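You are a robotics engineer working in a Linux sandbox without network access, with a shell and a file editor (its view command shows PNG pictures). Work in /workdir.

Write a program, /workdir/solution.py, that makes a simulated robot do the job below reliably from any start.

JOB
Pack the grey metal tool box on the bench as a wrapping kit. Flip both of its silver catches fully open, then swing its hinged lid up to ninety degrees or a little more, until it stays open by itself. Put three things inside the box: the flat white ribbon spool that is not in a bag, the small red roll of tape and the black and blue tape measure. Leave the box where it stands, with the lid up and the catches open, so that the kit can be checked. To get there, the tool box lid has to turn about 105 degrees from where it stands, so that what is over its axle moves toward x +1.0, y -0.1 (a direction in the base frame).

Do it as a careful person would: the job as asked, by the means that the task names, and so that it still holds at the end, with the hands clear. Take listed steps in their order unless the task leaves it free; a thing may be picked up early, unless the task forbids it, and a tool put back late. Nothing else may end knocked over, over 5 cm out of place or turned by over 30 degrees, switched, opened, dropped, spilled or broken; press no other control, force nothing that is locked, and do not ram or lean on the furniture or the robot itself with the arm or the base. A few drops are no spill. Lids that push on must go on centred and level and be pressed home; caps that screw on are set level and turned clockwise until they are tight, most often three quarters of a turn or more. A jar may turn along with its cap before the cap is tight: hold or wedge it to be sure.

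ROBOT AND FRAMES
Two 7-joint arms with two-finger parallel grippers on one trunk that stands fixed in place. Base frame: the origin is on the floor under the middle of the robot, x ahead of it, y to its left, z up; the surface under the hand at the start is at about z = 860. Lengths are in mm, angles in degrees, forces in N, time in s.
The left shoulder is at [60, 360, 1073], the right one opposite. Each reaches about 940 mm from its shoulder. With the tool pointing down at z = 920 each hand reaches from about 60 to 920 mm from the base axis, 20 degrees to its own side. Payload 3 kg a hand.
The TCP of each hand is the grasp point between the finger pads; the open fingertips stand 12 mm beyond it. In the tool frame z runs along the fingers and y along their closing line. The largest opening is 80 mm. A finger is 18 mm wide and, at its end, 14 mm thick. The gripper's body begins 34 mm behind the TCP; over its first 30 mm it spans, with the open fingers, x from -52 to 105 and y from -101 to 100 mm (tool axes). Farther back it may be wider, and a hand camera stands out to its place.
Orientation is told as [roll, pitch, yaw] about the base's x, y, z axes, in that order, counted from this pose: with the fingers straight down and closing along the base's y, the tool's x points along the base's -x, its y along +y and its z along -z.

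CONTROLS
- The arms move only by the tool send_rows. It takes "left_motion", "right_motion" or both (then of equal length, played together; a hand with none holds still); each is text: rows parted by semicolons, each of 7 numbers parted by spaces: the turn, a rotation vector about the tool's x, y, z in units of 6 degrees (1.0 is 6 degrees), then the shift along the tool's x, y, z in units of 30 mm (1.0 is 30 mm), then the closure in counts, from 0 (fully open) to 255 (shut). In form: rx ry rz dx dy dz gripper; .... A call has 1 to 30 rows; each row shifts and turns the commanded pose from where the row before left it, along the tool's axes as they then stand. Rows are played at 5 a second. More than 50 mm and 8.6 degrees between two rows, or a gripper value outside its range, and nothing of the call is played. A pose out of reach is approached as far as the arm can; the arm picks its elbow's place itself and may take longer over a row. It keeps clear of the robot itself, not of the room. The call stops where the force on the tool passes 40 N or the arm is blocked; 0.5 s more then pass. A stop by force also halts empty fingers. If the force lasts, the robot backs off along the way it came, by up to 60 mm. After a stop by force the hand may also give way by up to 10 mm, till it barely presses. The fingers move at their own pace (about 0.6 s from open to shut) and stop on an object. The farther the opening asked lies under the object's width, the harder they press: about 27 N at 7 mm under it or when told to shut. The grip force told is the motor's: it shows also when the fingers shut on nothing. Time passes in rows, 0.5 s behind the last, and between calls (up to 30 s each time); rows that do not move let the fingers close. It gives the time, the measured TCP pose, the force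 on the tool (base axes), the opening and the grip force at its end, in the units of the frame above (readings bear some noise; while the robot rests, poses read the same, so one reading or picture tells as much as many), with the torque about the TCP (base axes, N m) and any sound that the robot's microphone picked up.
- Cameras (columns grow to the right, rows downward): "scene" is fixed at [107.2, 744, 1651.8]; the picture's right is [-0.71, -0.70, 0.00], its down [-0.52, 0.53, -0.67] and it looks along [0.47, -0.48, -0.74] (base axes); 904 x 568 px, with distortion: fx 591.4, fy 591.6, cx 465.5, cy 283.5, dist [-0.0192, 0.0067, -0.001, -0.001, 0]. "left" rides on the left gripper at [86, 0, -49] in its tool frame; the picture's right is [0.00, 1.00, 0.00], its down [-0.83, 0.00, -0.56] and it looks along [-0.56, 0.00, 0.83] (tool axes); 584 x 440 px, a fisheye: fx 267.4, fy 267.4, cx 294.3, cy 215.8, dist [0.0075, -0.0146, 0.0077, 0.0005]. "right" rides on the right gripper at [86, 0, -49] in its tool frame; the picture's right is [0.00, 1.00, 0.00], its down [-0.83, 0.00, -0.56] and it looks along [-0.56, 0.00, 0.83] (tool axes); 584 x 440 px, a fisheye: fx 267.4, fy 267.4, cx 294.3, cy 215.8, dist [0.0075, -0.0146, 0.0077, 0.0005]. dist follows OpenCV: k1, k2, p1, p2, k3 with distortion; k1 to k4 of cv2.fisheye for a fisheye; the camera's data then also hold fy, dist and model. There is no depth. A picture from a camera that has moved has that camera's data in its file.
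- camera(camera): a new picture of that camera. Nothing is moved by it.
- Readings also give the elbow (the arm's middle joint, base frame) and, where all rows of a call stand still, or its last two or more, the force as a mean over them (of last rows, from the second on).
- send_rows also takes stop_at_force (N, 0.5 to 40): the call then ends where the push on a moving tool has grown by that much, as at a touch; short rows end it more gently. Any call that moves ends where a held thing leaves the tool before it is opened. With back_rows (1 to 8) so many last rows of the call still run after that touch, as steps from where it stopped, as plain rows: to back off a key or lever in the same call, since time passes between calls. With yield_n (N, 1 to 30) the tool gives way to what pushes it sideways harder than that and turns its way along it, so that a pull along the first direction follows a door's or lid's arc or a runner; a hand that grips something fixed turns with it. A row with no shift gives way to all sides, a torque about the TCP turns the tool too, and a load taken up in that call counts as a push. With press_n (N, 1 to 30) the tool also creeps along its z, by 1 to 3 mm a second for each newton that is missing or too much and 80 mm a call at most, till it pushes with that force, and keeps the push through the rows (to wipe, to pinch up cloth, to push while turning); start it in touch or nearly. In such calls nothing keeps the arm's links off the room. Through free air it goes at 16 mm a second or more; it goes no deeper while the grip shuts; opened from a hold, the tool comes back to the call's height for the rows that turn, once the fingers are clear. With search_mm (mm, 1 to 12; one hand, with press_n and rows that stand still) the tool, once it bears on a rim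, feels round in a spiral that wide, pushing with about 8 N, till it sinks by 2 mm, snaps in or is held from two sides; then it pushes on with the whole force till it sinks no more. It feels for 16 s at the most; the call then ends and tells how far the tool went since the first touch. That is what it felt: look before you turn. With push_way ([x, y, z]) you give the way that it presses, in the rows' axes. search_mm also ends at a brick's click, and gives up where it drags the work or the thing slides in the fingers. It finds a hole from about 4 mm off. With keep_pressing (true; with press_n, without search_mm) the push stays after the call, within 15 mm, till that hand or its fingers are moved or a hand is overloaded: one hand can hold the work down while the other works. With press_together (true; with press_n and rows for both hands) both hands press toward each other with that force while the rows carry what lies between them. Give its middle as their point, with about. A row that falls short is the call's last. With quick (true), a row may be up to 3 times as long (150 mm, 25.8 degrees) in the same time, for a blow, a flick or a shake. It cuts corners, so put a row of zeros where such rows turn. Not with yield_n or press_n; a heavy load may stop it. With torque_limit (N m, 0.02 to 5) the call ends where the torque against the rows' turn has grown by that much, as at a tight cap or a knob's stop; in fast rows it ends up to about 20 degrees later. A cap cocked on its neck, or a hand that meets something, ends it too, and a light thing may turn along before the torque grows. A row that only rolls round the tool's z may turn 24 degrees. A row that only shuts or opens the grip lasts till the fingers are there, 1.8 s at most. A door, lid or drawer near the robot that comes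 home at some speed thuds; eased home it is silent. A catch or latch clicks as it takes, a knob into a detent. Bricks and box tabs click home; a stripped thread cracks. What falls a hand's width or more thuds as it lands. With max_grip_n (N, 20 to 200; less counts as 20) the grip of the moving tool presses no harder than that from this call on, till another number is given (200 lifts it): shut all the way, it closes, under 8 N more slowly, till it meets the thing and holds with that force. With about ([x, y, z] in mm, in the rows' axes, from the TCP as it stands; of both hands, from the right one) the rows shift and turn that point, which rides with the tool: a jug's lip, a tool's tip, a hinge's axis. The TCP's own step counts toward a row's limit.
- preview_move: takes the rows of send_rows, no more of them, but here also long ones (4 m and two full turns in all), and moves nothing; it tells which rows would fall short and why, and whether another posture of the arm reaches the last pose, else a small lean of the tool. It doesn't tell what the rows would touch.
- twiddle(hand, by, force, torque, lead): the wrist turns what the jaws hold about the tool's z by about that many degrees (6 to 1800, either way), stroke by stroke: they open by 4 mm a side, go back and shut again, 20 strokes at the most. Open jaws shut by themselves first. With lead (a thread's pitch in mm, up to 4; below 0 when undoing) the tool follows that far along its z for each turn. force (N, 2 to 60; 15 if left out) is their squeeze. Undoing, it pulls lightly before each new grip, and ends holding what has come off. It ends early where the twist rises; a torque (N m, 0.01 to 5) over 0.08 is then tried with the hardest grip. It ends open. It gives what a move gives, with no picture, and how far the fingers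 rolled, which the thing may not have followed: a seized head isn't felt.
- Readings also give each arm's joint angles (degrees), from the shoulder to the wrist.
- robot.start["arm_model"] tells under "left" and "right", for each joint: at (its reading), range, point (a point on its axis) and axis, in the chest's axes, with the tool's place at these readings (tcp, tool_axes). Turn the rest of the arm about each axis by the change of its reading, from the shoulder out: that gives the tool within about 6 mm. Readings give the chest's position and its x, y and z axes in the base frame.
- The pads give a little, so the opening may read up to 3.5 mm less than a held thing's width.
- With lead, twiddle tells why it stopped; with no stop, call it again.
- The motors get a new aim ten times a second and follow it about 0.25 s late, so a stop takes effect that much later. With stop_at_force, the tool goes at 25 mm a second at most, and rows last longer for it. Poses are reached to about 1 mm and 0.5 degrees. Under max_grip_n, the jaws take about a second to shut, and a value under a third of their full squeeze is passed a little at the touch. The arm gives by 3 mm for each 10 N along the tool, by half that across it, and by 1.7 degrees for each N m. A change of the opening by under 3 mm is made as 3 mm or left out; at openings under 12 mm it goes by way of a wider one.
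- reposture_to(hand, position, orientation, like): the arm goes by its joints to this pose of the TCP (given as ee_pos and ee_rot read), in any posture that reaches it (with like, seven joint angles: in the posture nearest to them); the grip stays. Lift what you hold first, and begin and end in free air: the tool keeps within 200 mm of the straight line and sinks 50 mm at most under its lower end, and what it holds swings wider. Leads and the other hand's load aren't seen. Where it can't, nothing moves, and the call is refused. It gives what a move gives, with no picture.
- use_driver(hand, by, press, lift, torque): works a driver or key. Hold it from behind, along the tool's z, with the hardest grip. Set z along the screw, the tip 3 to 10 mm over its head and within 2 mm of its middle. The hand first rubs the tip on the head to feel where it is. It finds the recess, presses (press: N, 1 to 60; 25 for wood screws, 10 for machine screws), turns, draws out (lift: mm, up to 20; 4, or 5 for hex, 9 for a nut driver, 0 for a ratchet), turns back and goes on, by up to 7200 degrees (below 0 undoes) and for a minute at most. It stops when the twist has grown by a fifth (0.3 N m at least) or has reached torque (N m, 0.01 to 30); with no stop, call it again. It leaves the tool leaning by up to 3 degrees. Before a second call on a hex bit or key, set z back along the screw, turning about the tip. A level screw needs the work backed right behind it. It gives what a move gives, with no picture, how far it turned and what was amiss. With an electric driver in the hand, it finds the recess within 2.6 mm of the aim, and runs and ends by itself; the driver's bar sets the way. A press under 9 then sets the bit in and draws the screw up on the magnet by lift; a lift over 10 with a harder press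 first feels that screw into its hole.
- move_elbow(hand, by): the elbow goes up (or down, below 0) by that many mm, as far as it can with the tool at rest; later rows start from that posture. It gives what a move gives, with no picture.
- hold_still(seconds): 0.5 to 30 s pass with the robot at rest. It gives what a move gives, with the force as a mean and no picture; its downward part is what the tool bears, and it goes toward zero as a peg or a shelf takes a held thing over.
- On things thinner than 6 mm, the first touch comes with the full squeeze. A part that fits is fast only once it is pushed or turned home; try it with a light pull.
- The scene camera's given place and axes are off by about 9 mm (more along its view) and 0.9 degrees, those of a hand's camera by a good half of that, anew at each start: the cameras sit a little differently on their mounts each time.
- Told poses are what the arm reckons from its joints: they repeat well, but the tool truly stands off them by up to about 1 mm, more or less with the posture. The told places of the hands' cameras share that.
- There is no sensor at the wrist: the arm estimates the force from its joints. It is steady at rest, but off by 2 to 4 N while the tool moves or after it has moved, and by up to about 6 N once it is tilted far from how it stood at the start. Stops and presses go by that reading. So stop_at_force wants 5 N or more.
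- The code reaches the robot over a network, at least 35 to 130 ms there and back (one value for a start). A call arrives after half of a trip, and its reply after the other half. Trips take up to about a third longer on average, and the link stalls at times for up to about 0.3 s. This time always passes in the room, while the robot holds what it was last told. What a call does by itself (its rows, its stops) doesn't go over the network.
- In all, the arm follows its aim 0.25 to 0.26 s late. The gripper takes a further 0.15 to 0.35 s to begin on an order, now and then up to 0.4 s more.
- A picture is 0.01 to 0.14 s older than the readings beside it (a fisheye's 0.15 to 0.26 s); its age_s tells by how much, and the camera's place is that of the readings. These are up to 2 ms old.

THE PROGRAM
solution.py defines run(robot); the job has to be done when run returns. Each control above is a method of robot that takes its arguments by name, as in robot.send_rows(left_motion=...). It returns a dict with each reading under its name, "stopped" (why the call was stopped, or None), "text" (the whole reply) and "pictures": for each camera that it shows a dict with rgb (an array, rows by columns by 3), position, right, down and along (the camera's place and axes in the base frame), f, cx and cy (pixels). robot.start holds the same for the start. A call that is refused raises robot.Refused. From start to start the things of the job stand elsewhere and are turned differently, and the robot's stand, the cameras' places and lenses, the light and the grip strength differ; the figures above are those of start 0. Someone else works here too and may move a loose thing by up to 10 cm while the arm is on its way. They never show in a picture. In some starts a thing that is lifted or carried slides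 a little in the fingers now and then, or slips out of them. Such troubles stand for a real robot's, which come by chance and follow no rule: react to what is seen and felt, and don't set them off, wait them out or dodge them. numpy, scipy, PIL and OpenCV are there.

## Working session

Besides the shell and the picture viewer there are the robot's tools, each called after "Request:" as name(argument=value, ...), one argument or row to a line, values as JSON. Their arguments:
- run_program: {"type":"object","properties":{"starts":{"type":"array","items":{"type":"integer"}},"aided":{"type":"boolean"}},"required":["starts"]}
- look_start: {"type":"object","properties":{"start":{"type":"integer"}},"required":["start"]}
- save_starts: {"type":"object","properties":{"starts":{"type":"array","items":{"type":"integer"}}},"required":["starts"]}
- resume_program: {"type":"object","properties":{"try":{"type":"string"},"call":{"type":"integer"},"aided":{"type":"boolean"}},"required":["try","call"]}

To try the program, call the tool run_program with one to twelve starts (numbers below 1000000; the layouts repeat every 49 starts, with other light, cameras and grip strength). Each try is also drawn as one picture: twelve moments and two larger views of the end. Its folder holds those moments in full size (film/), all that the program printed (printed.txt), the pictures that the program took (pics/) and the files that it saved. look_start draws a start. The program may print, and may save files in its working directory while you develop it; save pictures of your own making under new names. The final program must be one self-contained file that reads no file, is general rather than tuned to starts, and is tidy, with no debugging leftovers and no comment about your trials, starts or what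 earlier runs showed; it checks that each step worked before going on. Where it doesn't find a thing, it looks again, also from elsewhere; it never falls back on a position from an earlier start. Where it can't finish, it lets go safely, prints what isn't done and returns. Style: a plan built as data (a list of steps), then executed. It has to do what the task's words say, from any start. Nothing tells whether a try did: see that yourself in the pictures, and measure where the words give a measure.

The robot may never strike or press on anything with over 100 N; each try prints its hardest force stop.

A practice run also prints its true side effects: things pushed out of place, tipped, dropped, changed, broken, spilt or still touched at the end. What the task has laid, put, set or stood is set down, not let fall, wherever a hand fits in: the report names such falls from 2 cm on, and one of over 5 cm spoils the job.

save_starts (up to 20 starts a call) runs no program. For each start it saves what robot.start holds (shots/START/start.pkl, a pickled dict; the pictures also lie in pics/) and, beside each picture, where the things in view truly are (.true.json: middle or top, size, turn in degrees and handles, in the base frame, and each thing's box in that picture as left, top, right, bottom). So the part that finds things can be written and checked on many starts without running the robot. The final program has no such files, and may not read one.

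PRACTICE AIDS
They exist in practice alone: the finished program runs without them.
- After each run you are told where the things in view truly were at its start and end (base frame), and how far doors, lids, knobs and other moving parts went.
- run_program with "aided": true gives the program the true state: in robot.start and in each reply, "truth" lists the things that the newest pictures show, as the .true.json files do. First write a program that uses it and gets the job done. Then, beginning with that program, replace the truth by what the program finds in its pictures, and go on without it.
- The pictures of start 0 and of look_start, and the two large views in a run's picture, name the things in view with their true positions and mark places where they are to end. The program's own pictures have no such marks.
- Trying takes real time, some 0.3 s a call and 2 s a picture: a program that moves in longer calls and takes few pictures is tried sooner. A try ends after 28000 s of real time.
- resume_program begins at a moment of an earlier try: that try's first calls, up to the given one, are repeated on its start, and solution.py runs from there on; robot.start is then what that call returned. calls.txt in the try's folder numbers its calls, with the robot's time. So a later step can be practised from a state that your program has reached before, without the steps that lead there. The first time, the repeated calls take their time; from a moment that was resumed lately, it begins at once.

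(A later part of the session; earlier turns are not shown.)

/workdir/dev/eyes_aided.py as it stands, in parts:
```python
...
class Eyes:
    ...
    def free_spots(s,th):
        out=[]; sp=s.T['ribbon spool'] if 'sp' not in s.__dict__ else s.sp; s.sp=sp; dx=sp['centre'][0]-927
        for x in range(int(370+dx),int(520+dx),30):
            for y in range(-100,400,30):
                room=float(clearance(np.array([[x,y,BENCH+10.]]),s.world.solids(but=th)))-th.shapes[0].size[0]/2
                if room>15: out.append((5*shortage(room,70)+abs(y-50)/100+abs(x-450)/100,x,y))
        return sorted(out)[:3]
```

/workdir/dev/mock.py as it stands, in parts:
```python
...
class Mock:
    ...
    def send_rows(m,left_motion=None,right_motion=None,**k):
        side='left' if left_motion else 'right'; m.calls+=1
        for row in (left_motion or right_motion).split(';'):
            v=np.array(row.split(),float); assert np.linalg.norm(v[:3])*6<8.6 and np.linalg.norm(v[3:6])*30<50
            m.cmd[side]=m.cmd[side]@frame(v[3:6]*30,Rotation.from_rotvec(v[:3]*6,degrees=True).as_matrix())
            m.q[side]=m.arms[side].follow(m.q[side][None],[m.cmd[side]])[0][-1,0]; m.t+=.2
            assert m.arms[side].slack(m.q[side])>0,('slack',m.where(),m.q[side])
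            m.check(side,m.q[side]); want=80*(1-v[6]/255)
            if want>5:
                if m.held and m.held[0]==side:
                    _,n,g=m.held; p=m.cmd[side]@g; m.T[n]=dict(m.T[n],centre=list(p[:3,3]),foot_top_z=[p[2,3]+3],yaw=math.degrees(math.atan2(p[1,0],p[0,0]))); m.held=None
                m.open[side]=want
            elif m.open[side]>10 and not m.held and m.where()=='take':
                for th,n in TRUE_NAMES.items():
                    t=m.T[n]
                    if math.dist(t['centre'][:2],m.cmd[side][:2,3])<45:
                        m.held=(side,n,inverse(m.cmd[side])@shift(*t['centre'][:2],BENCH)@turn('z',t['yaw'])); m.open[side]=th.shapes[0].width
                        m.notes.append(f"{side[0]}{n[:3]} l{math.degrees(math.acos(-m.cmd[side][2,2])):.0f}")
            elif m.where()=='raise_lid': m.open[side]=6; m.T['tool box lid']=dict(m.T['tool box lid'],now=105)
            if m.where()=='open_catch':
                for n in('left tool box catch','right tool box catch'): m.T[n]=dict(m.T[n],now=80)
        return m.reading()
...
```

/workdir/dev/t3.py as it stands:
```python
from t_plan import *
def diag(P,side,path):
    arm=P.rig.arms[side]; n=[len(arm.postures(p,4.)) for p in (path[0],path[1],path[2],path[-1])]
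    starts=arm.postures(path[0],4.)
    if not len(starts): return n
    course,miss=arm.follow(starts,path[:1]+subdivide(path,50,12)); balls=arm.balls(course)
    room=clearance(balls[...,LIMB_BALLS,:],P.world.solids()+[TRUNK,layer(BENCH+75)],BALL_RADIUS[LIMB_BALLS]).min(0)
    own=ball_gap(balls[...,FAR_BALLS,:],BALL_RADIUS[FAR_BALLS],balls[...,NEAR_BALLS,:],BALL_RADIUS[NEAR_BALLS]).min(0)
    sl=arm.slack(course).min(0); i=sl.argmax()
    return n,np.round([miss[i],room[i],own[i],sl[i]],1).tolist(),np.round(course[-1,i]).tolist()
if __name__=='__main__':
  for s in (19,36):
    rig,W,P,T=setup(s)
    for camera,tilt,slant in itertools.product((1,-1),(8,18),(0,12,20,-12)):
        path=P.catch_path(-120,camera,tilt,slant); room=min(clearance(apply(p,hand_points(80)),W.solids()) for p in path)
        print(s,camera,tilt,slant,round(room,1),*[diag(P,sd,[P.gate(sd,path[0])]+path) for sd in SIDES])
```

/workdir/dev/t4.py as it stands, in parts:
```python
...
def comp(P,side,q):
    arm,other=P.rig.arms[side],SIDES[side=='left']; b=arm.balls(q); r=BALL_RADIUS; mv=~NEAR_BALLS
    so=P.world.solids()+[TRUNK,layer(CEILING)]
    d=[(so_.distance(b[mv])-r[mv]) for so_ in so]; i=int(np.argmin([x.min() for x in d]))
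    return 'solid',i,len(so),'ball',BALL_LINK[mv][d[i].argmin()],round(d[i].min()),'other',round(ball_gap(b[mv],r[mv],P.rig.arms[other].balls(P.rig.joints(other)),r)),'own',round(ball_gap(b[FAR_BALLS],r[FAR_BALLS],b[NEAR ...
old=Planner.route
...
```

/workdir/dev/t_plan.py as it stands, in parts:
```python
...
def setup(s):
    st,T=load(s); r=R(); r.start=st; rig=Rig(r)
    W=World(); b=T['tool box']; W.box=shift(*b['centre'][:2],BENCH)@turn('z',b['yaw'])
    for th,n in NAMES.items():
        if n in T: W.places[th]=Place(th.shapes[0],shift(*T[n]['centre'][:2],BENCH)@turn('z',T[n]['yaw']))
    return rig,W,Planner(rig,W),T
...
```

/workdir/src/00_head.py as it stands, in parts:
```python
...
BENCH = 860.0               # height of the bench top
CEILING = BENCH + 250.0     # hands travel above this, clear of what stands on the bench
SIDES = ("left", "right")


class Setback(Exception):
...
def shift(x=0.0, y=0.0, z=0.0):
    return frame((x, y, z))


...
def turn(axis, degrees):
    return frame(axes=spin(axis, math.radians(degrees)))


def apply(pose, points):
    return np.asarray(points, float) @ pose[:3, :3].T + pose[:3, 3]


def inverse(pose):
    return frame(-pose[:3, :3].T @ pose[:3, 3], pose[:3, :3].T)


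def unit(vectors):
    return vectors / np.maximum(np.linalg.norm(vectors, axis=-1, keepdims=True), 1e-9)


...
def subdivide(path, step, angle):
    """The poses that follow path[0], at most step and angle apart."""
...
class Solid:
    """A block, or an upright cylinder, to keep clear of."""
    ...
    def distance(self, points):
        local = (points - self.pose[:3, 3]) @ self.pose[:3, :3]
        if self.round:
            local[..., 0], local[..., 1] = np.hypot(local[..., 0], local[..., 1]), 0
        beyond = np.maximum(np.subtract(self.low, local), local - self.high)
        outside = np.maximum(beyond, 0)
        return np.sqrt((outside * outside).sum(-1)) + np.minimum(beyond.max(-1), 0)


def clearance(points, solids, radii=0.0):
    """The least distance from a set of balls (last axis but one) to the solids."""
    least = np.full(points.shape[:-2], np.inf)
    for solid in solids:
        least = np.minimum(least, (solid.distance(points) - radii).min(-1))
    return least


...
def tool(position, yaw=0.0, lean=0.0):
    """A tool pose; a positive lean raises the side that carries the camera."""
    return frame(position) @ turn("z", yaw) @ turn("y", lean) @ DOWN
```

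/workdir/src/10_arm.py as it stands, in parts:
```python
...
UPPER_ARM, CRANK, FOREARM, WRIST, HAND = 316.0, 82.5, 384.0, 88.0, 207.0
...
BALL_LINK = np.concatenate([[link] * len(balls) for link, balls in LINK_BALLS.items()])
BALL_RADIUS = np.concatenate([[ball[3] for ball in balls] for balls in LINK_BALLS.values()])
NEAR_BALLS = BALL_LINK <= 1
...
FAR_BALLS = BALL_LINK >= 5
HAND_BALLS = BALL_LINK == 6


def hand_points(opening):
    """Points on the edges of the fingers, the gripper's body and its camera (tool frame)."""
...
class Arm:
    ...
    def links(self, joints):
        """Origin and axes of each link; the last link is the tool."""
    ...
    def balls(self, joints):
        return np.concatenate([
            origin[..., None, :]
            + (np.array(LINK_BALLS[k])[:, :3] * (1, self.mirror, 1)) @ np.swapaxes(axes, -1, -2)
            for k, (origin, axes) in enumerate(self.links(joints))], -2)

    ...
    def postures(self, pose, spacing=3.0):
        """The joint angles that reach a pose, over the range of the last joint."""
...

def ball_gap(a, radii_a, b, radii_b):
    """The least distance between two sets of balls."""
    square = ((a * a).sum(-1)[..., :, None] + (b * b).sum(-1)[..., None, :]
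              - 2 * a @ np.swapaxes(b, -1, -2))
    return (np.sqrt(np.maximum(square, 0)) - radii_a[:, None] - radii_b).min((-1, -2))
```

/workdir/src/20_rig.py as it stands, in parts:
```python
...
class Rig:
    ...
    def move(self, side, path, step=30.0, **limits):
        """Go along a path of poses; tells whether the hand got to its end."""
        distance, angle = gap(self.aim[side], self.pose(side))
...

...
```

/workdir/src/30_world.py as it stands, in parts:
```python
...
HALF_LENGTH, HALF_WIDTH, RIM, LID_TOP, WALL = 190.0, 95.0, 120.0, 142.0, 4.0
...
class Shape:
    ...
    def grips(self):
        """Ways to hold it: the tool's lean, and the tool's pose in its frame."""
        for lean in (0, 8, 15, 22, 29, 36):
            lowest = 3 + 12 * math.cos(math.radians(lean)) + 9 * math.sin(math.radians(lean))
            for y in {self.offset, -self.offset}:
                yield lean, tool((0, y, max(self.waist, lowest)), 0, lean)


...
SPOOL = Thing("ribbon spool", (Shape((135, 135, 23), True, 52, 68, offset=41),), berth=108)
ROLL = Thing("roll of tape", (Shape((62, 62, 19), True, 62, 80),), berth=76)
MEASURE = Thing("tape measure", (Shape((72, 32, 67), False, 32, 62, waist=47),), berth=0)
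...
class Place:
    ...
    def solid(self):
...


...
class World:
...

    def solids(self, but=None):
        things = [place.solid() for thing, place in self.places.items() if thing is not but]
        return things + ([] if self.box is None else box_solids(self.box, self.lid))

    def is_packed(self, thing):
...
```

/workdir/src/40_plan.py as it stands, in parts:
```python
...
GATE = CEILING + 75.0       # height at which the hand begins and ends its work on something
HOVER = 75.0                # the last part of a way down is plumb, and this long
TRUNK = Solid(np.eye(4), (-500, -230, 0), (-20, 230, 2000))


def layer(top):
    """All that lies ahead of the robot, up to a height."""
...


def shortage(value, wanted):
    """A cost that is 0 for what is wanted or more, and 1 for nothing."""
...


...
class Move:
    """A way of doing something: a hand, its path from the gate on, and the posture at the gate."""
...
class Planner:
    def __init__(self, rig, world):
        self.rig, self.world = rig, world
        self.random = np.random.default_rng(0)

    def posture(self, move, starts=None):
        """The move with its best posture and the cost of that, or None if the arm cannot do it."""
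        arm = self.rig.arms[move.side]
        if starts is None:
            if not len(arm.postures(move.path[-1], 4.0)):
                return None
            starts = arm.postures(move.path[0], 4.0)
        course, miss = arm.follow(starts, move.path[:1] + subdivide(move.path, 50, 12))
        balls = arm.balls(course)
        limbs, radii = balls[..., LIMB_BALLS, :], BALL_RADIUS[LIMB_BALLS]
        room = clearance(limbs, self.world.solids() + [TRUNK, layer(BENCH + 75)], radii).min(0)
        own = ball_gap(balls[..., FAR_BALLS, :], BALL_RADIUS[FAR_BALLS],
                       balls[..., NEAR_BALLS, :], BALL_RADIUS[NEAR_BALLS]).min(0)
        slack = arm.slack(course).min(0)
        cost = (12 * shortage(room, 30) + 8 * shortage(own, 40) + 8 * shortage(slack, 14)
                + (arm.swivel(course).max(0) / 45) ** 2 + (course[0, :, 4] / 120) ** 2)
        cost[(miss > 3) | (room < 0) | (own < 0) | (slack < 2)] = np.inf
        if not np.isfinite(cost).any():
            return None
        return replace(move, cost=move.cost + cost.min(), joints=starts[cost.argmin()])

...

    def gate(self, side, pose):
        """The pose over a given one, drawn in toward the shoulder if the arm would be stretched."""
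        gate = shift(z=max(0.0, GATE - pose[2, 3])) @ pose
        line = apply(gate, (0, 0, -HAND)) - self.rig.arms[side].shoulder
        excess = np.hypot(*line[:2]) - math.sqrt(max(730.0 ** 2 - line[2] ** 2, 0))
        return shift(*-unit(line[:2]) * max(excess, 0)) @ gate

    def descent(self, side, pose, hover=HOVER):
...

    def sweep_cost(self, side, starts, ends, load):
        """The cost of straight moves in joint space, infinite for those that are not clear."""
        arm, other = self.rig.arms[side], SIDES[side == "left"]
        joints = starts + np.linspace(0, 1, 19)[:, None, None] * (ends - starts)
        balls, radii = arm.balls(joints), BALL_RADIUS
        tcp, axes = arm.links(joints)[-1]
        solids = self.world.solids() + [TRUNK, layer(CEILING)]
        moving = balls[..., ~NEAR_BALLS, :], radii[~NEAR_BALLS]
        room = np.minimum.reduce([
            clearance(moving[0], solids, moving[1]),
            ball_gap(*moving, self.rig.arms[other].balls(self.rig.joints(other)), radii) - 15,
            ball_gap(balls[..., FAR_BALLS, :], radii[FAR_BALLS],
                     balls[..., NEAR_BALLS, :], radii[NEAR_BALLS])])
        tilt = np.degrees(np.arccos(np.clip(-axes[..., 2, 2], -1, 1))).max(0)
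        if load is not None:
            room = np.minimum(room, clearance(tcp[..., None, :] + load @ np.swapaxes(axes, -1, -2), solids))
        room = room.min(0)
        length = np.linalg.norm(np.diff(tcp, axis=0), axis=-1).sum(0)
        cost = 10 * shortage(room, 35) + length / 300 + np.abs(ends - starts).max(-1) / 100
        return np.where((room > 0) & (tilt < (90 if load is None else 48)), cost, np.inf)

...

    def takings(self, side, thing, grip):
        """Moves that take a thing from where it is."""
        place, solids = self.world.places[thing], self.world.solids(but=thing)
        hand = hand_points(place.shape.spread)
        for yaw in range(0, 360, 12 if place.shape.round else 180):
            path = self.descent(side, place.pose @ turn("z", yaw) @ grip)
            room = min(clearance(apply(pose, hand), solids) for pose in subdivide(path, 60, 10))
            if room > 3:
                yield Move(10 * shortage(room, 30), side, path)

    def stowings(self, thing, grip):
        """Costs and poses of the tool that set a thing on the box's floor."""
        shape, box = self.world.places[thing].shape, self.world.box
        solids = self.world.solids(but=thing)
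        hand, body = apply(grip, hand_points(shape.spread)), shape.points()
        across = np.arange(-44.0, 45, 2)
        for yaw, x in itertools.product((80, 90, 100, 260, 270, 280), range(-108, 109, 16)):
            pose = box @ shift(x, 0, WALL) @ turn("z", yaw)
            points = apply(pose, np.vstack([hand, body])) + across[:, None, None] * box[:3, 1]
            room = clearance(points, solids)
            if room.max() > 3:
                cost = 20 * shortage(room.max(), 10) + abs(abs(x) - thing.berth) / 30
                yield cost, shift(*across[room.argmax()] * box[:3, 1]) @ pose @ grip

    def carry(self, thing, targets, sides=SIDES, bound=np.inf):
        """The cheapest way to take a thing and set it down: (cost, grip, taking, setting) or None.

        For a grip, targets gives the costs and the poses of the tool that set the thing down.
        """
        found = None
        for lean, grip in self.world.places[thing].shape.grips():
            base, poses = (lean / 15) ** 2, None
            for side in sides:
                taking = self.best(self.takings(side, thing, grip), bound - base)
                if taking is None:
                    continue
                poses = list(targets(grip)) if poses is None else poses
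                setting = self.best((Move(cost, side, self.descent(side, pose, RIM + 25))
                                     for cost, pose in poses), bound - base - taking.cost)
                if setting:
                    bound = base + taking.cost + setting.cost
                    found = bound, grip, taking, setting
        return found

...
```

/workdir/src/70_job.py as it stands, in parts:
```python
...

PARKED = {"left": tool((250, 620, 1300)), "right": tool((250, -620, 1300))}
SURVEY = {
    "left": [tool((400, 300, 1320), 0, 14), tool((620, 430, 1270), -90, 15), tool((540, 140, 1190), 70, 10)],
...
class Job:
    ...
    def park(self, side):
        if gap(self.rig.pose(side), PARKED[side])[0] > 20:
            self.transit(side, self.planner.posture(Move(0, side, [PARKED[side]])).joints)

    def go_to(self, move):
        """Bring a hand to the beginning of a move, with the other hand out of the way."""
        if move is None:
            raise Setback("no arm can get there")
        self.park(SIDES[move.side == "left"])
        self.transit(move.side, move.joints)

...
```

```bash
cd /workdir && python3 - <<'EOF'
p='/workdir/src/40_plan.py'; s=open(p).read()
s=s.replace('''TRUNK = Solid(np.eye(4), (-500, -230, 0), (-20, 230, 2000))
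''','''TRUNK = Solid(np.eye(4), (-400, -90, 0), (-120, 90, 2000))
PARKED = {"left": tool((280, 850, 1320), 65), "right": tool((280, -850, 1320), -65)}
''')
s=s.replace('''        self.random = np.random.default_rng(0)
''','''        self.random = np.random.default_rng(0)
        self.parked = {side: min(arm.postures(PARKED[side]), key=arm.swivel) for side, arm in rig.arms.items()}
''')
s=s.replace('''        arm = self.rig.arms[move.side]
        if starts is None:
            if not len(arm.postures(move.path[-1], 4.0)):
                return None
            starts = arm.postures(move.path[0], 4.0)
''','''        arm, other = self.rig.arms[move.side], OTHER[move.side]
        starts = arm.postures(move.path[0], 4.0)
        if not len(starts) or not len(arm.postures(move.path[-1], 4.0)):
            return None
''').replace("def posture(self, move, starts=None):","def posture(self, move):")
s=s.replace('''        own = ball_gap(balls[..., FAR_BALLS, :], BALL_RADIUS[FAR_BALLS],
                       balls[..., NEAR_BALLS, :], BALL_RADIUS[NEAR_BALLS]).min(0)
''','''        own = self.own_room(balls, self.rig.arms[other].balls(self.parked[other])).min(0)
''')
s=s.replace('''    def posture(self, move):''','''    @staticmethod
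    def own_room(balls, others):
        """How far an arm stays from its own shoulder and from the other arm."""
        return np.minimum(ball_gap(balls, FAR_BALLS, balls, NEAR_BALLS),
                          ball_gap(balls, ~NEAR_BALLS, others, BALL_LINK >= 0) - 15)

    def posture(self, move):''')
a=s.index('        arm, other = self.rig.arms[side], SIDES[side == "left"]'); b=s.index("        length = np.linalg.norm(np.diff")
s=s[:a]+'''        arm, other = self.rig.arms[side], OTHER[side]
        parts = np.linspace(0, 1, 19)[:, None]
        joints = starts + parts[..., None] * (ends - starts)
        balls, (tcp, axes) = arm.balls(joints), arm.links(joints)[-1]
        solids = self.world.solids() + [TRUNK, layer(CEILING)]
        room = np.minimum(clearance(balls[..., ~NEAR_BALLS, :], solids, BALL_RADIUS[~NEAR_BALLS]),
                          self.own_room(balls, self.rig.arms[other].balls(self.rig.joints(other))))
        if load is not None:
            room = np.minimum(room, clearance(tcp[..., None, :] + load @ np.swapaxes(axes, -1, -2), solids))
        # An arm that begins too close to something may draw away from it.
        room = (room + np.maximum(0, 5 - room[0]) * np.maximum(0, 1 - 3 * parts)).min(0)
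        tilt = np.degrees(np.arccos(np.clip(-axes[..., 2, 2], -1, 1))).max(0)
'''+s[b:]
open(p,'w').write(s)
p='/workdir/src/10_arm.py'; s=open(p).read()
a=s.index("def ball_gap(")
s=s[:a]+'''def ball_gap(a, which_a, b, which_b):
    """The least distance between some balls of one arm and some of another."""
    a, b = a[..., which_a, :], b[..., which_b, :]
    square = ((a * a).sum(-1)[..., :, None] + (b * b).sum(-1)[..., None, :]
              - 2 * a @ np.swapaxes(b, -1, -2))
    radii = BALL_RADIUS[which_a, None] + BALL_RADIUS[which_b]
    return (np.sqrt(np.maximum(square, 0)) - radii).min((-1, -2))
'''
s=s.replace("HAND_BALLS = BALL_LINK == 6\n","")
open(p,'w').write(s)
p='/workdir/src/00_head.py'; s=open(p).read()
s=s.replace('SIDES = ("left", "right")\n','SIDES = ("left", "right")\nOTHER = {"left": "right", "right": "left"}\n')
open(p,'w').write(s)
p='/workdir/src/70_job.py'; s=open(p).read()
s=s.replace('PARKED = {"left": tool((250, 620, 1300)), "right": tool((250, -620, 1300))}\n','')
s=s.replace('self.planner.posture(Move(0, side, [PARKED[side]])).joints','self.planner.parked[side]').replace('SIDES[move.side == "left"]','OTHER[move.side]')
open(p,'w').write(s)
EOF
cd dev; sed -i 's/ball_gap(b\[mv\],r\[mv\],P.rig.arms\[other\].balls(P.rig.joints(other)),r)/ball_gap(b,mv,P.rig.arms[other].balls(P.rig.joints(other)),BALL_LINK>=0)/; s/ball_gap(b\[FAR_BALLS\],r\[FAR_BALLS\],b\[NEAR_BALLS\],r\[NEAR_BALLS\])/ball_gap(b,FAR_BALLS,b,NEAR_BALLS)/' t4.py
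export OMP_NUM_THREADS=1; python3 -m cProfile -s cumtime mock.py 2 | head -40
```

```text
2 cpu 16s sim 161s calls 82 ['lrib l15', 'rins l15', 'rtap l0'] {'green': (6, 'take')} minx 251 []
         5272554 function calls (5256201 primitive calls) in 16.660 seconds

   Ordered by: cumulative time

   ncalls  tottime  percall  cumtime  percall filename:lineno(function)
    518/1    0.020    0.000   16.663   16.663 {built-in method builtins.exec}
        1    0.000    0.000   16.663   16.663 mock.py:1(<module>)
        1    0.000    0.000   16.115   16.115 <string>:983(run)
        3    0.000    0.000   14.112    4.704 <string>:943(pack)
        3    0.001    0.000   12.743    4.248 <string>:648(carry)
    10205    0.240    0.000   10.995    0.001 <string>:118(clearance)
    95317    3.893    0.000   10.872    0.000 <string>:109(distance)
      332    0.134    0.000    7.660    0.023 <string>:634(stowings)
   350221    7.259    0.000    7.259    0.000 {method 'reduce' of 'numpy.ufunc' objects}
       69    0.003    0.000    5.773    0.084 <string>:500(best)
    96735    0.040    0.000    4.938    0.000 {method 'max' of 'numpy.ndarray' objects}
    96735    0.022    0.000    4.898    0.000 _methods.py:41(_amax)
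    30271    0.013    0.000    3.251    0.000 {built-in method builtins.sorted}
     1152    0.013    0.000    3.224    0.003 <string>:624(takings)
    17651    0.006    0.000    2.943    0.000 {built-in method builtins.min}
     9588    0.007    0.000    2.683    0.000 <string>:630(<genexpr>)
      482    0.018    0.000    2.552    0.005 <string>:481(posture)
   102548    0.045    0.000    2.097    0.000 {method 'sum' of 'numpy.ndarray' objects}
   102548    0.025    0.000    2.052    0.000 _methods.py:49(_sum)
       71    0.003    0.000    1.380    0.019 __init__.py:1(<module>)
       27    0.000    0.000    1.249    0.046 <string>:772(transit)
      410    0.183    0.000    1.243    0.003 <string>:244(follow)
      701    0.030    0.000    1.232    0.002 mock.py:30(check)
       22    0.000    0.000    1.206    0.055 <string>:784(go_to)
        3    0.000    0.000    1.181    0.394 <string>:820(begin_on_box)
        3    0.001    0.000    1.108    0.369 <string>:610(work_on_box)
        3    0.000    0.000    0.976    0.325 <string>:896(take)
       47    0.008    0.000    0.921    0.020 <string>:296(play)
       47    0.015    0.000    0.896    0.019 mock.py:43(send_rows)
        1    0.000    0.000    0.843    0.843 <string>:843(raise_lid)
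       35    0.003    0.000    0.751    0.021 <string>:332(hop)
       33    0.000    0.000    0.749    0.023 <string>:312(move)
        2    0.000    0.000    0.747    0.373 <string>:829(open_catch)
      761    0.122    0.000    0.744    0.001 <string>:158(hand_points)
```

```bash
cd /workdir && python3 - <<'EOF'
p='/workdir/src/00_head.py'; s=open(p).read()
a=s.index("        local = (points - self.pose[:3, 3]) @ self.pose[:3, :3]"); b=s.index("def clearance")
s=s[:a]+'''        x, y, z = np.tensordot(self.pose[:3, :3], points - self.pose[:3, 3], (0, -1))
        local = (np.hypot(x, y), 0 * y, z) if self.round else (x, y, z)
        beyond = [np.maximum(low - v, v - high) for v, low, high in zip(local, self.low, self.high)]
        outside = np.sqrt(sum(np.maximum(v, 0) ** 2 for v in beyond))
        return outside + np.minimum(np.maximum.reduce(beyond), 0)


'''+s[b:]
open(p,'w').write(s)
p='/workdir/src/40_plan.py'; s=open(p).read()
a=s.index("    def stowings("); b=s.index("    def carry(")
s=s[:a]+'''    def stowings(self, thing, grip):
        """Costs and poses of the tool that set a thing on the box's floor, or else on the spool there."""
        shape, box = self.world.places[thing].shape, self.world.box
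        solids = self.world.solids(but=thing)
        points = np.vstack([apply(grip, hand_points(shape.spread)), shape.points()])
        points = points[points[:, 2] < RIM + 60]
        across = np.arange(-44.0, 45, 3)[:, None] * box[:3, 1]
        levels = [(0, WALL, solids, None)]
        if thing is not SPOOL and self.world.is_packed(SPOOL):
            spool = self.world.places[SPOOL]
            levels.append((4, WALL + spool.shape.size[2], self.world.solids(thing, SPOOL), spool.pose[:2, 3]))
        for (cost, z, solids, base), yaw, x in itertools.product(
                levels, (82, 90, 98, 262, 270, 278), (0, 20, -20, 44, -44, 62, -62, 76, -76, 108, -108)):
            pose = box @ shift(x, 0, z) @ turn("z", yaw)
            room = clearance(apply(pose, points) + across[:, None], solids)
            if base is not None:
                room = np.minimum(room, 52 - np.linalg.norm((pose[:3, 3] + across)[:, :2] - base, axis=-1))
            if room.max() > 3:
                cost += 20 * shortage(room.max(), 10) + abs(abs(x) - thing.berth) / 30
                yield cost, shift(*across[room.argmax()]) @ pose @ grip

'''+s[b:]
s=s.replace("solids(but=thing)","solids(thing)")
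s=s.replace('''        solids = self.world.solids(thing)
        points = np.vstack([apply(grip''','''        points = np.vstack([apply(grip''').replace("levels = [(0, WALL, solids, None)]","levels = [(0, WALL, self.world.solids(thing), None)]")
open(p,'w').write(s)
p='/workdir/src/30_world.py'; s=open(p).read()
s=s.replace('''    def solids(self, but=None):
        things = [place.solid() for thing, place in self.places.items() if thing is not but]''','''    def solids(self, *left_out):
        things = [place.solid() for thing, place in self.places.items() if thing not in left_out]''')
open(p,'w').write(s)
EOF
sed -i 's/solids(but=th)/solids(th)/' dev/eyes_aided.py
cd dev; cat > t5.py <<'EOF'
from t_plan import *
rig,W,P,T=setup(3); arm=rig.arms['left']
for lean in (29,36,43):
  for y in (41,-41):
    lowest = 3 + 12 * math.cos(math.radians(lean)) + 9 * math.sin(math.radians(lean)); grip=tool((0,y,lowest),0,lean)
    best=None
    for yaw in range(0,360,6):
        pose=W.places[SPOOL].pose@turn('z',yaw)@grip; q=arm.postures(pose)
        if len(q):
            m=P.posture(Move(0,'left',P.descent('left',pose))); print(lean,y,yaw-90,np.round(pose[:3,3]),round(q[:,3].max()),len(arm.postures(P.gate('left',pose))),m and round(m.cost,1))
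EOF
OMP_NUM_THREADS=1 python3 t5.py
```

```text
43 41 138 [950. 366. 878.] 36 7 6.9
43 41 144 [953. 363. 878.] 41 7 5.8
43 41 150 [956. 360. 878.] 40 7 None
43 41 156 [960. 359. 878.] 43 9 None
43 41 162 [964. 357. 878.] 45 12 None
43 41 168 [968. 356. 878.] 43 14 None
43 41 174 [973. 355. 878.] 39 17 None
43 -41 192 [968. 436. 878.] 40 23 None
43 -41 198 [964. 435. 878.] 44 21 None
43 -41 204 [960. 433. 878.] 46 21 None
43 -41 210 [956. 432. 878.] 46 20 None
43 -41 216 [953. 429. 878.] 45 21 None
43 -41 222 [950. 426. 878.] 42 20 None
```

```bash
cd /workdir && python3 - <<'EOF'
p='/workdir/src/30_world.py'; s=open(p).read()
s=s.replace('''        for lean in (0, 8, 15, 22, 29, 36):
            lowest = 3 + 12 * math.cos(math.radians(lean)) + 9 * math.sin(math.radians(lean))
''','''        for lean in (0, 8, 15, 22, 29, 36, 43):
            tips = 12 * math.cos(math.radians(lean)) + 9 * math.sin(math.radians(lean))
            lowest = tips + max(3, lean / 3 - 4)
''')
open(p,'w').write(s)
p='/workdir/src/40_plan.py'; s=open(p).read()
s=s.replace('''        room = clearance(limbs, self.world.solids() + [TRUNK, layer(BENCH + 75)], radii).min(0)
''','''        room = clearance(limbs, self.world.solids() + [TRUNK], radii).min(0)
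        height = clearance(limbs, [layer(BENCH + 40)], radii).min(0)
''')
s=s.replace('''        cost = (12 * shortage(room, 30) + 8 * shortage(own, 40) + 8 * shortage(slack, 14)
                + (arm.swivel''','''        cost = (12 * shortage(room, 30) + 8 * shortage(height, 80) + 8 * shortage(own, 40)
                + 8 * shortage(slack, 14) + (arm.swivel''')
s=s.replace("cost[(miss > 3) | (room < 0) | (own < 0) | (slack < 2)] = np.inf","cost[(miss > 3) | (np.minimum.reduce([room, height, own]) < 0) | (slack < 2)] = np.inf")
s=s.replace("range(0, 360, 12 if place.shape.round else 180)","range(0, 360, 10 if place.shape.round else 180)")
open(p,'w').write(s)
EOF
cd dev; export OMP_NUM_THREADS=1; (timeout 570 python3 mock.py $(seq 0 2 48) > /tmp/a.txt 2>&1 & timeout 570 python3 mock.py $(seq 1 2 48) > /tmp/b.txt 2>&1; wait); cat /tmp/a.txt /tmp/b.txt | sort -n | cut -c1-330
```

```text
        -2.85843075,  69.69082171, 119.28637362]))
                                                     ~~~~~~~~~^^^^^^^^^^^^^^^^^^^
                                                     ~~~~~~~~~^^^^^^^^^^^^^^^^^^^
                                                     ~~~~~~~~~^^^^^^^^^^^^^^^^^^^
                                                     ~~~~~~~~~^^^^^^^^^^^^^^^^^^^
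           ^^^^^^^^^^^^^^^^^^^^^^^^^^^^^^^
    assert m.arms[side].slack(m.q[side])>0,('slack',m.where(),m.q[side])
    m.notes.append(f"{side[0]}{n[:3]} l{math.degrees(math.acos(-m.cmd[side][2,2])):.0f}")
    m.notes.append(f"{side[0]}{n[:3]} l{math.degrees(math.acos(-m.cmd[side][2,2])):.0f}")
    m.notes.append(f"{side[0]}{n[:3]} l{math.degrees(math.acos(-m.cmd[side][2,2])):.0f}")
    m.notes.append(f"{side[0]}{n[:3]} l{math.degrees(math.acos(-m.cmd[side][2,2])):.0f}")
  File "/workdir/dev/mock.py", line 49, in send_rows
  File "/workdir/dev/mock.py", line 60, in send_rows
  File "/workdir/dev/mock.py", line 60, in send_rows
  File "/workdir/dev/mock.py", line 60, in send_rows
  File "/workdir/dev/mock.py", line 60, in send_rows
  File "<string>", line 305, in play
  File "<string>", line 305, in play
  File "<string>", line 305, in play
  File "<string>", line 305, in play
  File "<string>", line 305, in play
  File "<string>", line 316, in move
  File "<string>", line 328, in jaws
  File "<string>", line 328, in jaws
  File "<string>", line 328, in jaws
  File "<string>", line 328, in jaws
0 cpu 9s sim 165s calls 83 ['lrib l22', 'lins l22', 'rtap l0'] {} minx 324 []
AssertionError: ('slack', 'set_down', array([-85.81197488,  10.02780266, 104.3080378 , 108.99723694,
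Traceback (most recent call last):
Traceback (most recent call last):
Traceback (most recent call last):
Traceback (most recent call last):
Traceback (most recent call last):
ValueError: math domain error
ValueError: math domain error
ValueError: math domain error
ValueError: math domain error
1 cpu 19s sim 179s calls 95 ['lrib l0', 'rrib l15', 'rins l15', 'rtap l15'] {} minx 316 []
2 cpu 8s sim 161s calls 82 ['lrib l15', 'rins l15', 'rtap l0'] {'green': (3, 'take')} minx 251 []
3 cpu 16s sim 171s calls 85 ['lrib l43', 'rrib l15', 'rins l8'] {'strap': (4, 'take')} minx 391 ['setback (pack the tape measure): neither arm can carry the tape measure', 'setback (pack the tape measure): neither arm can carry the tape measure', 'setback (pack the tape measure): neither arm can carry the tape measure', 'setback
4 cpu 8s sim 168s calls 84 ['lrib l22', 'lins l22', 'rtap l0'] {'strap': (7, 'take')} minx 330 []
5 cpu 16s sim 182s calls 96 ['lrib l0', 'rrib l15', 'rins l0', 'rtap l0'] {} minx 228 []
6 cpu 10s sim 203s calls 103 ['lrib l15', 'rins l15', 'ltap l36', 'rtap l0'] {'green': (3, 'take')} minx 84 []
7 cpu 9s sim 173s calls 86 ['lrib l15', 'rins l8', 'ltap l0'] {'strap': (-7, 'take')} minx 307 []
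8 cpu 9s sim 167s calls 84 ['lrib l15', 'rins l8', 'rtap l8'] {'strap': (-4, 'take')} minx 282 []
9 cpu 18s sim 180s calls 95 ['lrib l0', 'rrib l15', 'rins l0', 'rtap l0'] {} minx 272 []
10 cpu 8s sim 165s calls 83 ['lrib l22', 'rins l0', 'rtap l0'] {'strap': (-4, 'take')} minx 278 []
11 cpu 8s sim 127s calls 61 ['lrib l22'] {'strap': (-4, 'take')} minx 392 []
12 cpu 9s sim 176s calls 87 ['lrib l22', 'lins l22', 'rtap l0'] {'strap': (-4, 'take')} minx 278 []
13 cpu 9s sim 168s calls 84 ['lrib l22', 'rins l15', 'rtap l0'] {'strap': (7, 'take')} minx 302 []
14 cpu 10s sim 168s calls 84 ['lrib l15', 'rins l15', 'rtap l15'] {'strap': (-4, 'take')} minx 220 []
15 cpu 7s sim 91s calls 43 [] {} minx 0 []
16 cpu 8s sim 153s calls 79 ['lrib l15', 'rins l15', 'rtap l0'] {'strap': (-7, 'take')} minx 296 []
17 cpu 9s sim 161s calls 82 ['lrib l22', 'rins l8', 'rtap l0'] {'strap': (7, 'take')} minx 403 []
18 cpu 8s sim 161s calls 82 ['lrib l15', 'rins l0', 'rtap l0'] {'strap': (-7, 'take')} minx 267 []
19 cpu 11s sim 168s calls 84 ['lrib l22', 'lins l22', 'rtap l0'] {'green': (-5, 'take')} minx 333 []
20 cpu 19s sim 188s calls 98 ['lrib l0', 'rrib l15', 'rins l0', 'rtap l15'] {} minx 296 []
21 cpu 35s sim 218s calls 113 ['lrib l22', 'rrib l22', 'lins l15', 'rins l22', 'rtap l29'] {'strap': (7, 'take')} minx 362 []
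22 cpu 9s sim 176s calls 87 ['lrib l15', 'rins l0', 'ltap l0'] {'strap': (-4, 'take')} minx 278 []
23 cpu 7s sim 173s calls 86 ['lrib l15', 'rins l15', 'ltap l0'] {'green': (3, 'take')} minx 358 []
24 cpu 22s sim 200s calls 102 ['lrib l22', 'rrib l15', 'rins l22', 'rtap l15'] {} minx 322 []
25 cpu 11s sim 182s calls 89 ['lrib l15', 'rins l22', 'rtap l0'] {'green': (14, 'take')} minx 218 []
26 cpu 10s sim 168s calls 84 ['lrib l22', 'rins l8', 'rtap l0'] {} minx 311 []
27 cpu 21s sim 226s calls 116 ['lrib l22', 'rrib l15', 'lins l8', 'rins l0', 'rtap l0'] {'scanner': (12, 'open_catch'), 'strap': (7, 'take')} minx 370 []
28 cpu 12s sim 161s calls 82 ['lrib l15', 'rins l22', 'rtap l0'] {'green': (3, 'take')} minx 238 []
29 cpu 24s sim 232s calls 118 ['lrib l22', 'rins l0', 'lins l15', 'ltap l36', 'rtap l22'] {'green': (-6, 'take')} minx 147 []
30 cpu 7s sim 158s calls 81 ['lrib l15', 'rins l0', 'rtap l0'] {'strap': (-4, 'take')} minx 392 []
31 cpu 29s sim 212s calls 104 ['lrib l22', 'rrib l22', 'lins l8', 'rins l29'] {'strap': (7, 'take')} minx 370 ['setback (pack the tape measure): neither arm can carry the tape measure', 'setback (pack the tape measure): neither arm can carry the tape measure', 'setback (pack the tape measure): neither arm can carry the tape meas
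32 cpu 15s sim 183s calls 96 ['lrib l0', 'rrib l15', 'rins l0', 'rtap l8'] {'green': (5, 'take')} minx 303 []
33 cpu 18s sim 200s calls 102 ['lrib l22', 'lins l15', 'rtap l36', 'rtap l29'] {'strap': (-4, 'take')} minx 147 []
34 cpu 21s sim 193s calls 98 ['lrib l15', 'lins l29', 'rins l22', 'rtap l22'] {'strap': (-4, 'take')} minx 124 []
35 cpu 18s sim 185s calls 97 ['lrib l0', 'rrib l15', 'rins l15', 'rtap l0'] {} minx 270 []
36 cpu 10s sim 153s calls 76 ['lrib l15', 'rins l8'] {'green': (14, 'take')} minx 288 []
37 cpu 8s sim 132s calls 63 ['lrib l15'] {'green': (3, 'take')} minx 464 []
38 cpu 10s sim 185s calls 90 ['lrib l22', 'rins l0', 'rtap l0'] {'green': (-5, 'take')} minx 300 []
39 cpu 7s sim 173s calls 86 ['lrib l15', 'rins l0', 'rtap l0'] {'green': (3, 'take')} minx 285 []
40 cpu 11s sim 164s calls 83 ['lrib l22', 'lins l15', 'rtap l0'] {'strap': (7, 'take')} minx 341 []
41 cpu 11s sim 132s calls 65 ['lrib l15', 'lins l15'] {'strap': (-4, 'take')} minx 388 ['setback (pack the tape measure): neither arm can carry the tape measure', 'setback (pack the tape measure): neither arm can carry the tape measure', 'setback (pack the tape measure): neither arm can carry the tape measure', 'setback (pack th
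42 cpu 8s sim 155s calls 80 ['lrib l15', 'rins l15', 'rtap l8'] {'strap': (-4, 'take')} minx 280 []
43 cpu 20s sim 176s calls 94 ['lrib l22', 'rrib l22', 'rins l29', 'rtap l22'] {'green': (-6, 'take')} minx 318 []
44 cpu 11s sim 141s calls 68 ['lrib l15', 'rins l22'] {'green': (14, 'take')} minx 233 ['setback (pack the tape measure): neither arm can carry the tape measure', 'setback (pack the tape measure): neither arm can carry the tape measure', 'setback (pack the tape measure): neither arm can carry the tape measure', 'setback (pack th
45 cpu 9s sim 175s calls 86 ['lrib l15', 'rins l0', 'rtap l8'] {'strap': (-4, 'take')} minx 296 []
46 cpu 13s sim 163s calls 83 ['lrib l15', 'lins l15', 'rtap l22'] {'strap': (-4, 'take')} minx 238 []
47 cpu 19s sim 176s calls 94 ['lrib l0', 'rrib l15', 'rins l22', 'rtap l15'] {} minx 251 []
48 cpu 10s sim 162s calls 82 ['lrib l22', 'rins l0', 'rtap l0'] {'green': (-5, 'take')} minx 289 []
```

```bash
cd /workdir/dev && sed -i 's/math.acos(-m.cmd\[side\]\[2,2\])/math.acos(min(1,-m.cmd[side][2,2]))/' mock.py && cat > t5.py <<'EOF'
from t_plan import *
from t3 import diag
for s in (3,31,41,44,6,29,33):
    rig,W,P,T=setup(s); W.lid=105; W.places={MEASURE:W.places[MEASURE]}
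    print('==',s,T['tape measure']['centre'],T['tape measure']['yaw'],T['tool box']['centre'],T['tool box']['yaw'],np.round((inverse(W.box)@W.places[MEASURE].pose)[:2,3]))
    for lean,grip in MEASURE.shapes[0].grips():
      if lean in (0,15,29):
        for yaw in (0,180):
            line=f'{lean} {yaw} '
            for side in SIDES:
                path=P.descent(side,W.places[MEASURE].pose@turn('z',yaw)@grip); m=P.posture(Move(0,side,path))
                room=min(clearance(apply(p,hand_points(62)),W.solids(MEASURE)) for p in subdivide(path,60,10))
                line+=f' | {side[0]} hand {room:.0f} '+(f'cost {m.cost:.1f}' if m else str(diag(P,side,path)[:2]))
            print(line)
EOF
OMP_NUM_THREADS=1 python3 t5.py 2>&1 | sed 's/ball_gap//' | tail -60; sed -i 's/own=ball_gap(.*/own=ball_gap(balls,FAR_BALLS,balls,NEAR_BALLS).min(0)/' t3.py; OMP_NUM_THREADS=1 python3 t5.py
```

```text
== 3 [460.0, -20.0, 893.0] -114.0 [685.0, -244.0, 920.0] -11.0 [-264.  177.]
0 0  | l hand -10 cost 0.3 | r hand -10 cost 0.6
0 180  | l hand -10 cost 0.5 | r hand -10 cost 0.2
15 0  | l hand -10 cost 0.1 | r hand -10 cost 1.0
15 180  | l hand -8 cost 0.0 | r hand -8 cost 0.1
29 0  | l hand -11 cost 0.1 | r hand -11 cost 1.0
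29 180  | l hand -5 cost 0.1 | r hand -5 cost 0.0
== 31 [491.0, 49.0, 893.0] 15.0 [619.0, -202.0, 920.0] 81.0 [228. 166.]
Traceback (most recent call last):
  File "/workdir/dev/t5.py", line 13, in <module>
    line+=f' | {side[0]} hand {room:.0f} '+(f'cost {m.cost:.1f}' if m else str(diag(P,side,path)[:2]))
                                                                               ~~~~^^^^^^^^^^^^^
  File "/workdir/dev/t3.py", line 8, in diag
    own=(balls[...,FAR_BALLS,:],BALL_RADIUS[FAR_BALLS],balls[...,NEAR_BALLS,:],BALL_RADIUS[NEAR_BALLS]).min(0)
        ~~~~~~~~^^^^^^^^^^^^^^^^^^^^^^^^^^^^^^^^^^^^^^^^^^^^^^^^^^^^^^^^^^^^^^^^^^^^^^^^^^^^^^^^^^^^^^^^^^^^^^^
  File "<string>", line 268, in 
IndexError: index 48 is out of bounds for axis 2 with size 16
== 3 [460.0, -20.0, 893.0] -114.0 [685.0, -244.0, 920.0] -11.0 [-264.  177.]
0 0  | l hand -10 cost 0.3 | r hand -10 cost 0.6
0 180  | l hand -10 cost 0.5 | r hand -10 cost 0.2
15 0  | l hand -10 cost 0.1 | r hand -10 cost 1.0
15 180  | l hand -8 cost 0.0 | r hand -8 cost 0.1
29 0  | l hand -11 cost 0.1 | r hand -11 cost 1.0
29 180  | l hand -5 cost 0.1 | r hand -5 cost 0.0
== 31 [491.0, 49.0, 893.0] 15.0 [619.0, -202.0, 920.0] 81.0 [228. 166.]
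0 0  | l hand -11 ([21, 23, 23, 23], [1.4, -10.3, 288.0, 47.6]) | r hand -11 ([18, 21, 22, 22], [0.1, -29.3, 354.0, 47.6])
0 180  | l hand -11 ([21, 23, 23, 23], [1.4, -10.0, 295.2, 47.7]) | r hand -11 ([18, 21, 22, 22], [0.1, -29.3, 354.0, 47.6])
15 0  | l hand -11 cost 6.0 | r hand -11 ([18, 19, 20, 20], [0.1, -49.9, 384.5, 35.7])
15 180  | l hand -11 ([22, 23, 25, 25], [1.8, -4.2, 272.1, 43.2]) | r hand -11 ([20, 23, 23, 23], [1.1, -14.9, 319.2, 52.1])
29 0  | l hand -11 cost 0.9 | r hand -11 cost 12.2
29 180  | l hand -11 cost 0.1 | r hand -11 cost 0.1
== 41 [434.0, 48.0, 893.0] -5.0 [565.0, -185.0, 920.0] 94.0 [242. 114.]
0 0  | l hand -10 cost 8.3 | r hand -10 ([20, 22, 23, 23], [1.1, -15.4, 310.4, 51.8])
0 180  | l hand -10 cost 8.3 | r hand -10 ([20, 22, 23, 23], [1.1, -48.9, 315.2, 51.2])
15 0  | l hand -10 cost 1.1 | r hand -10 ([20, 22, 22, 22], [0.5, -46.8, 341.2, 47.8])
15 180  | l hand -11 cost 4.9 | r hand -11 cost 11.8
29 0  | l hand -11 cost 1.0 | r hand -11 cost 11.1
29 180  | l hand -11 cost 0.2 | r hand -11 cost 1.0
== 44 [251.0, -53.0, 893.0] -105.0 [484.0, -155.0, 920.0] 122.0 [210. 144.]
0 0  | l hand -11 ([24, 25, 25, 25], [2.2, -28.1, 225.4, 34.4]) | r hand -11 ([16, 16, 18, 18], [3.9, -59.1, 139.6, 18.5])
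0 180  | l hand -11 ([15, 16, 16, 16], [2.2, -28.1, 225.4, 28.0]) | r hand -11 ([25, 25, 27, 27], [3.9, -55.5, 124.3, 18.5])
15 0  | l hand -11 ([23, 24, 24, 24], [1.7, -48.1, 249.1, 42.0]) | r hand -11 ([15, 17, 30, 30], [6.1, -38.9, 93.4, 10.2])
15 180  | l hand -11 cost 8.5 | r hand -11 cost 12.4
29 0  | l hand -11 ([24, 24, 24, 24], [1.1, -55.1, 269.6, 50.4]) | r hand -11 ([15, 24, 59, 59], [8.8, -7.9, 62.4, 4.4])
29 180  | l hand -10 cost 0.6 | r hand -10 cost 2.2
== 6 [383.0, -15.0, 893.0] -105.0 [538.0, -231.0, 920.0] -85.0 [-229. -136.]
0 0  | l hand -1 cost 0.0 | r hand -1 cost 0.7
0 180  | l hand -1 cost 0.9 | r hand -1 cost 0.0
15 0  | l hand 0 cost 0.0 | r hand 0 cost 0.9
15 180  | l hand -1 cost 0.3 | r hand -1 cost 0.0
29 0  | l hand -2 cost 0.4 | r hand -2 cost 1.0
29 180  | l hand 3 cost 0.1 | r hand 3 cost 0.1
== 29 [363.0, -55.0, 893.0] 45.0 [600.0, -183.0, 920.0] 93.0 [140. 230.]
0 0  | l hand -10 cost 3.9 | r hand -10 cost 3.9
0 180  | l hand -10 cost 3.9 | r hand -10 cost 3.9
15 0  | l hand -11 ([16, 18, 18, 18], [1.6, -28.9, 270.8, 44.6]) | r hand -11 ([25, 25, 25, 25], [1.7, -28.9, 201.8, 39.5])
15 180  | l hand -7 cost 0.0 | r hand -7 cost 0.0
29 0  | l hand -11 ([16, 18, 19, 19], [1.6, -38.9, 270.2, 45.0]) | r hand -11 ([26, 25, 25, 25], [1.2, -38.6, 226.2, 48.4])
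29 180  | l hand -1 cost 0.1 | r hand -1 cost 1.8
== 33 [414.0, 84.0, 893.0] -26.0 [598.0, -151.0, 920.0] 92.0 [241. 176.]
0 0  | l hand 9 cost 9.2 | r hand 9 cost 10.0
0 180  | l hand -1 cost 9.2 | r hand -1 cost 10.0
15 0  | l hand -10 ([24, 25, 25, 25], [1.6, -19.0, 223.0, 42.3]) | r hand -10 ([19, 22, 22, 22], [0.3, -49.8, 350.0, 49.5])
15 180  | l hand -1 cost 0.0 | r hand -1 cost 0.2
29 0  | l hand -11 ([25, 24, 24, 24], [1.4, -41.6, 249.5, 51.2]) | r hand -11 ([18, 20, 20, 20], [0.2, -58.2, 349.4, 48.0])
29 180  | l hand 9 cost 0.1 | r hand 9 cost 0.1
```

```bash
cd /workdir && python3 - <<'EOF'
p='/workdir/src/40_plan.py'; s=open(p).read()
a=s.index("    def gate(self"); b=s.index("    def sweep_cost")
s=s[:a]+'''    def gate(self, side, pose, way=UP):
        """The pose some way up from a given one, drawn in if the arm would be stretched there."""
        gate = shift(*way * max(0.0, GATE - pose[2, 3]) / way[2]) @ pose
        line = apply(gate, (0, 0, -HAND)) - self.rig.arms[side].shoulder
        excess = np.hypot(*line[:2]) - math.sqrt(max(730.0 ** 2 - line[2] ** 2, 0))
        return shift(*-unit(line[:2]) * max(excess, 0)) @ gate

    def descent(self, side, pose, hover=HOVER, way=UP):
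        return [self.gate(side, pose, way), shift(*hover * way) @ pose, pose]

'''+s[b:]
a=s.index("    def takings("); b=s.index("    def stowings(")
s=s[:a]+'''    def takings(self, side, thing, grip):
        """Moves that take a thing from where it is. Closing a little askew turns it square."""
        place, solids = self.world.places[thing], self.world.solids(thing)
        hand = hand_points(80)
        if place.shape.round:
            turns = [(yaw, 0) for yaw in range(0, 360, 10)]
        else:
            turns = itertools.product((0, 180), (0, 12, -12, 24, -24, 36, -36))
        for yaw, skew in turns:
            pose = place.pose @ turn("z", yaw + skew) @ grip
            path = self.descent(side, pose, way=-pose[:3, 2])
            room = clearance(np.vstack([apply(pose, hand) for pose in subdivide(path, 40, 10)]), solids)
            if room > 4:
                yield Move(10 * shortage(room, 30) + (skew / 15) ** 2, side, path)

'''+s[b:]
s=s.replace("HOVER = 75.0                # the last part of a way down is plumb, and this long\n","HOVER = 75.0                # the last part of a way down is straight, and this long\nUP = np.array([0.0, 0.0, 1.0])\n")
s=s.replace("subdivide(move.path, 50, 12)","subdivide(move.path, 40, 10)").replace("(slack < 2)]","(slack < 3)]").replace("(miss > 3)","(miss > 8)")
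open(p,'w').write(s)
EOF
cd dev; cat > t5.py <<'EOF'
from t_plan import *
for s in range(49):
    rig,W,P,T=setup(s); W.lid=105
    for th in (MEASURE,ROLL):
      if th not in W.places: continue
      res=[]
      for lean,grip in list(th.shapes[0].grips())+[(l,tool((0,0,47),0,l)) for l in(-10,-20) if th is MEASURE]:
        for side in SIDES:
            m=P.best(P.takings(side,th,grip))
            if m: res.append((round(float(m.cost+(lean/15)**2),1),side[0],lean,round((math.degrees(math.atan2(*(inverse(W.places[th].pose)@m.path[-1])[:2,1]))+90)%180-90)))
        if res and min(res)[0]<1.5: break
      if not res or min(res)[0]>1.5: print(s,th.name,np.round((inverse(W.box)@W.places[th].pose)[:2,3]),sorted(res)[:3],flush=True)
EOF
OMP_NUM_THREADS=1 python3 t5.py
```

```text
0 roll of tape [-598. -355.] [(2.4, 'l', 22, -50), (2.5, 'l', 15, -50), (3.5, 'l', 8, -50)]
4 tape measure [-430. -441.] [(1.9, 'r', 8, 0), (2.0, 'r', 0, 0), (2.4, 'r', -10, 0)]
4 roll of tape [-502. -494.] [(2.7, 'l', 22, -40), (3.4, 'l', 15, -40), (3.8, 'l', 29, -40)]
6 tape measure [-229. -136.] [(4.4, 'r', 15, -24), (4.7, 'l', -10, -24), (4.9, 'r', 8, -24)]
13 roll of tape [-694.   47.] [(2.4, 'l', 22, 40), (2.5, 'l', 15, 40), (3.5, 'l', 8, 30)]
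14 tape measure [ 434. -461.] [(3.2, 'r', 15, 12), (3.3, 'r', -20, 12), (3.4, 'r', -10, 24)]
28 roll of tape [-731.  -66.] [(1.7, 'r', 15, -80), (2.2, 'r', 22, -70), (3.8, 'r', 29, -60)]
29 tape measure [140. 230.] [(2.7, 'l', -20, 12), (3.1, 'l', 22, 12), (3.2, 'r', -20, 12)]
31 tape measure [228. 166.] [(3.4, 'l', -20, 12), (3.4, 'l', 22, 12), (3.4, 'r', 22, 12)]
34 roll of tape [702. 260.] [(4.2, 'l', 29, 10), (4.3, 'l', 22, 20), (5.5, 'l', 15, 0)]
35 roll of tape [-112.  771.] [(1.8, 'r', 15, -70), (2.9, 'r', 22, -60), (3.3, 'l', 22, 0)]
41 tape measure [242. 114.] [(5.6, 'l', 29, 12), (6.0, 'r', 29, 12), (6.2, 'l', -20, 24)]
44 tape measure [210. 144.] [(17.2, 'l', 29, 36), (17.7, 'l', 22, 36), (28.8, 'r', 22, 36)]
44 roll of tape [567. -84.] [(2.9, 'r', 22, 50), (4.0, 'r', 29, 60), (4.6, 'r', 15, 30)]
48 roll of tape [ 296. -659.] [(3.8, 'l', 22, -20), (4.4, 'l', 29, -20), (4.7, 'l', 15, -20)]
```

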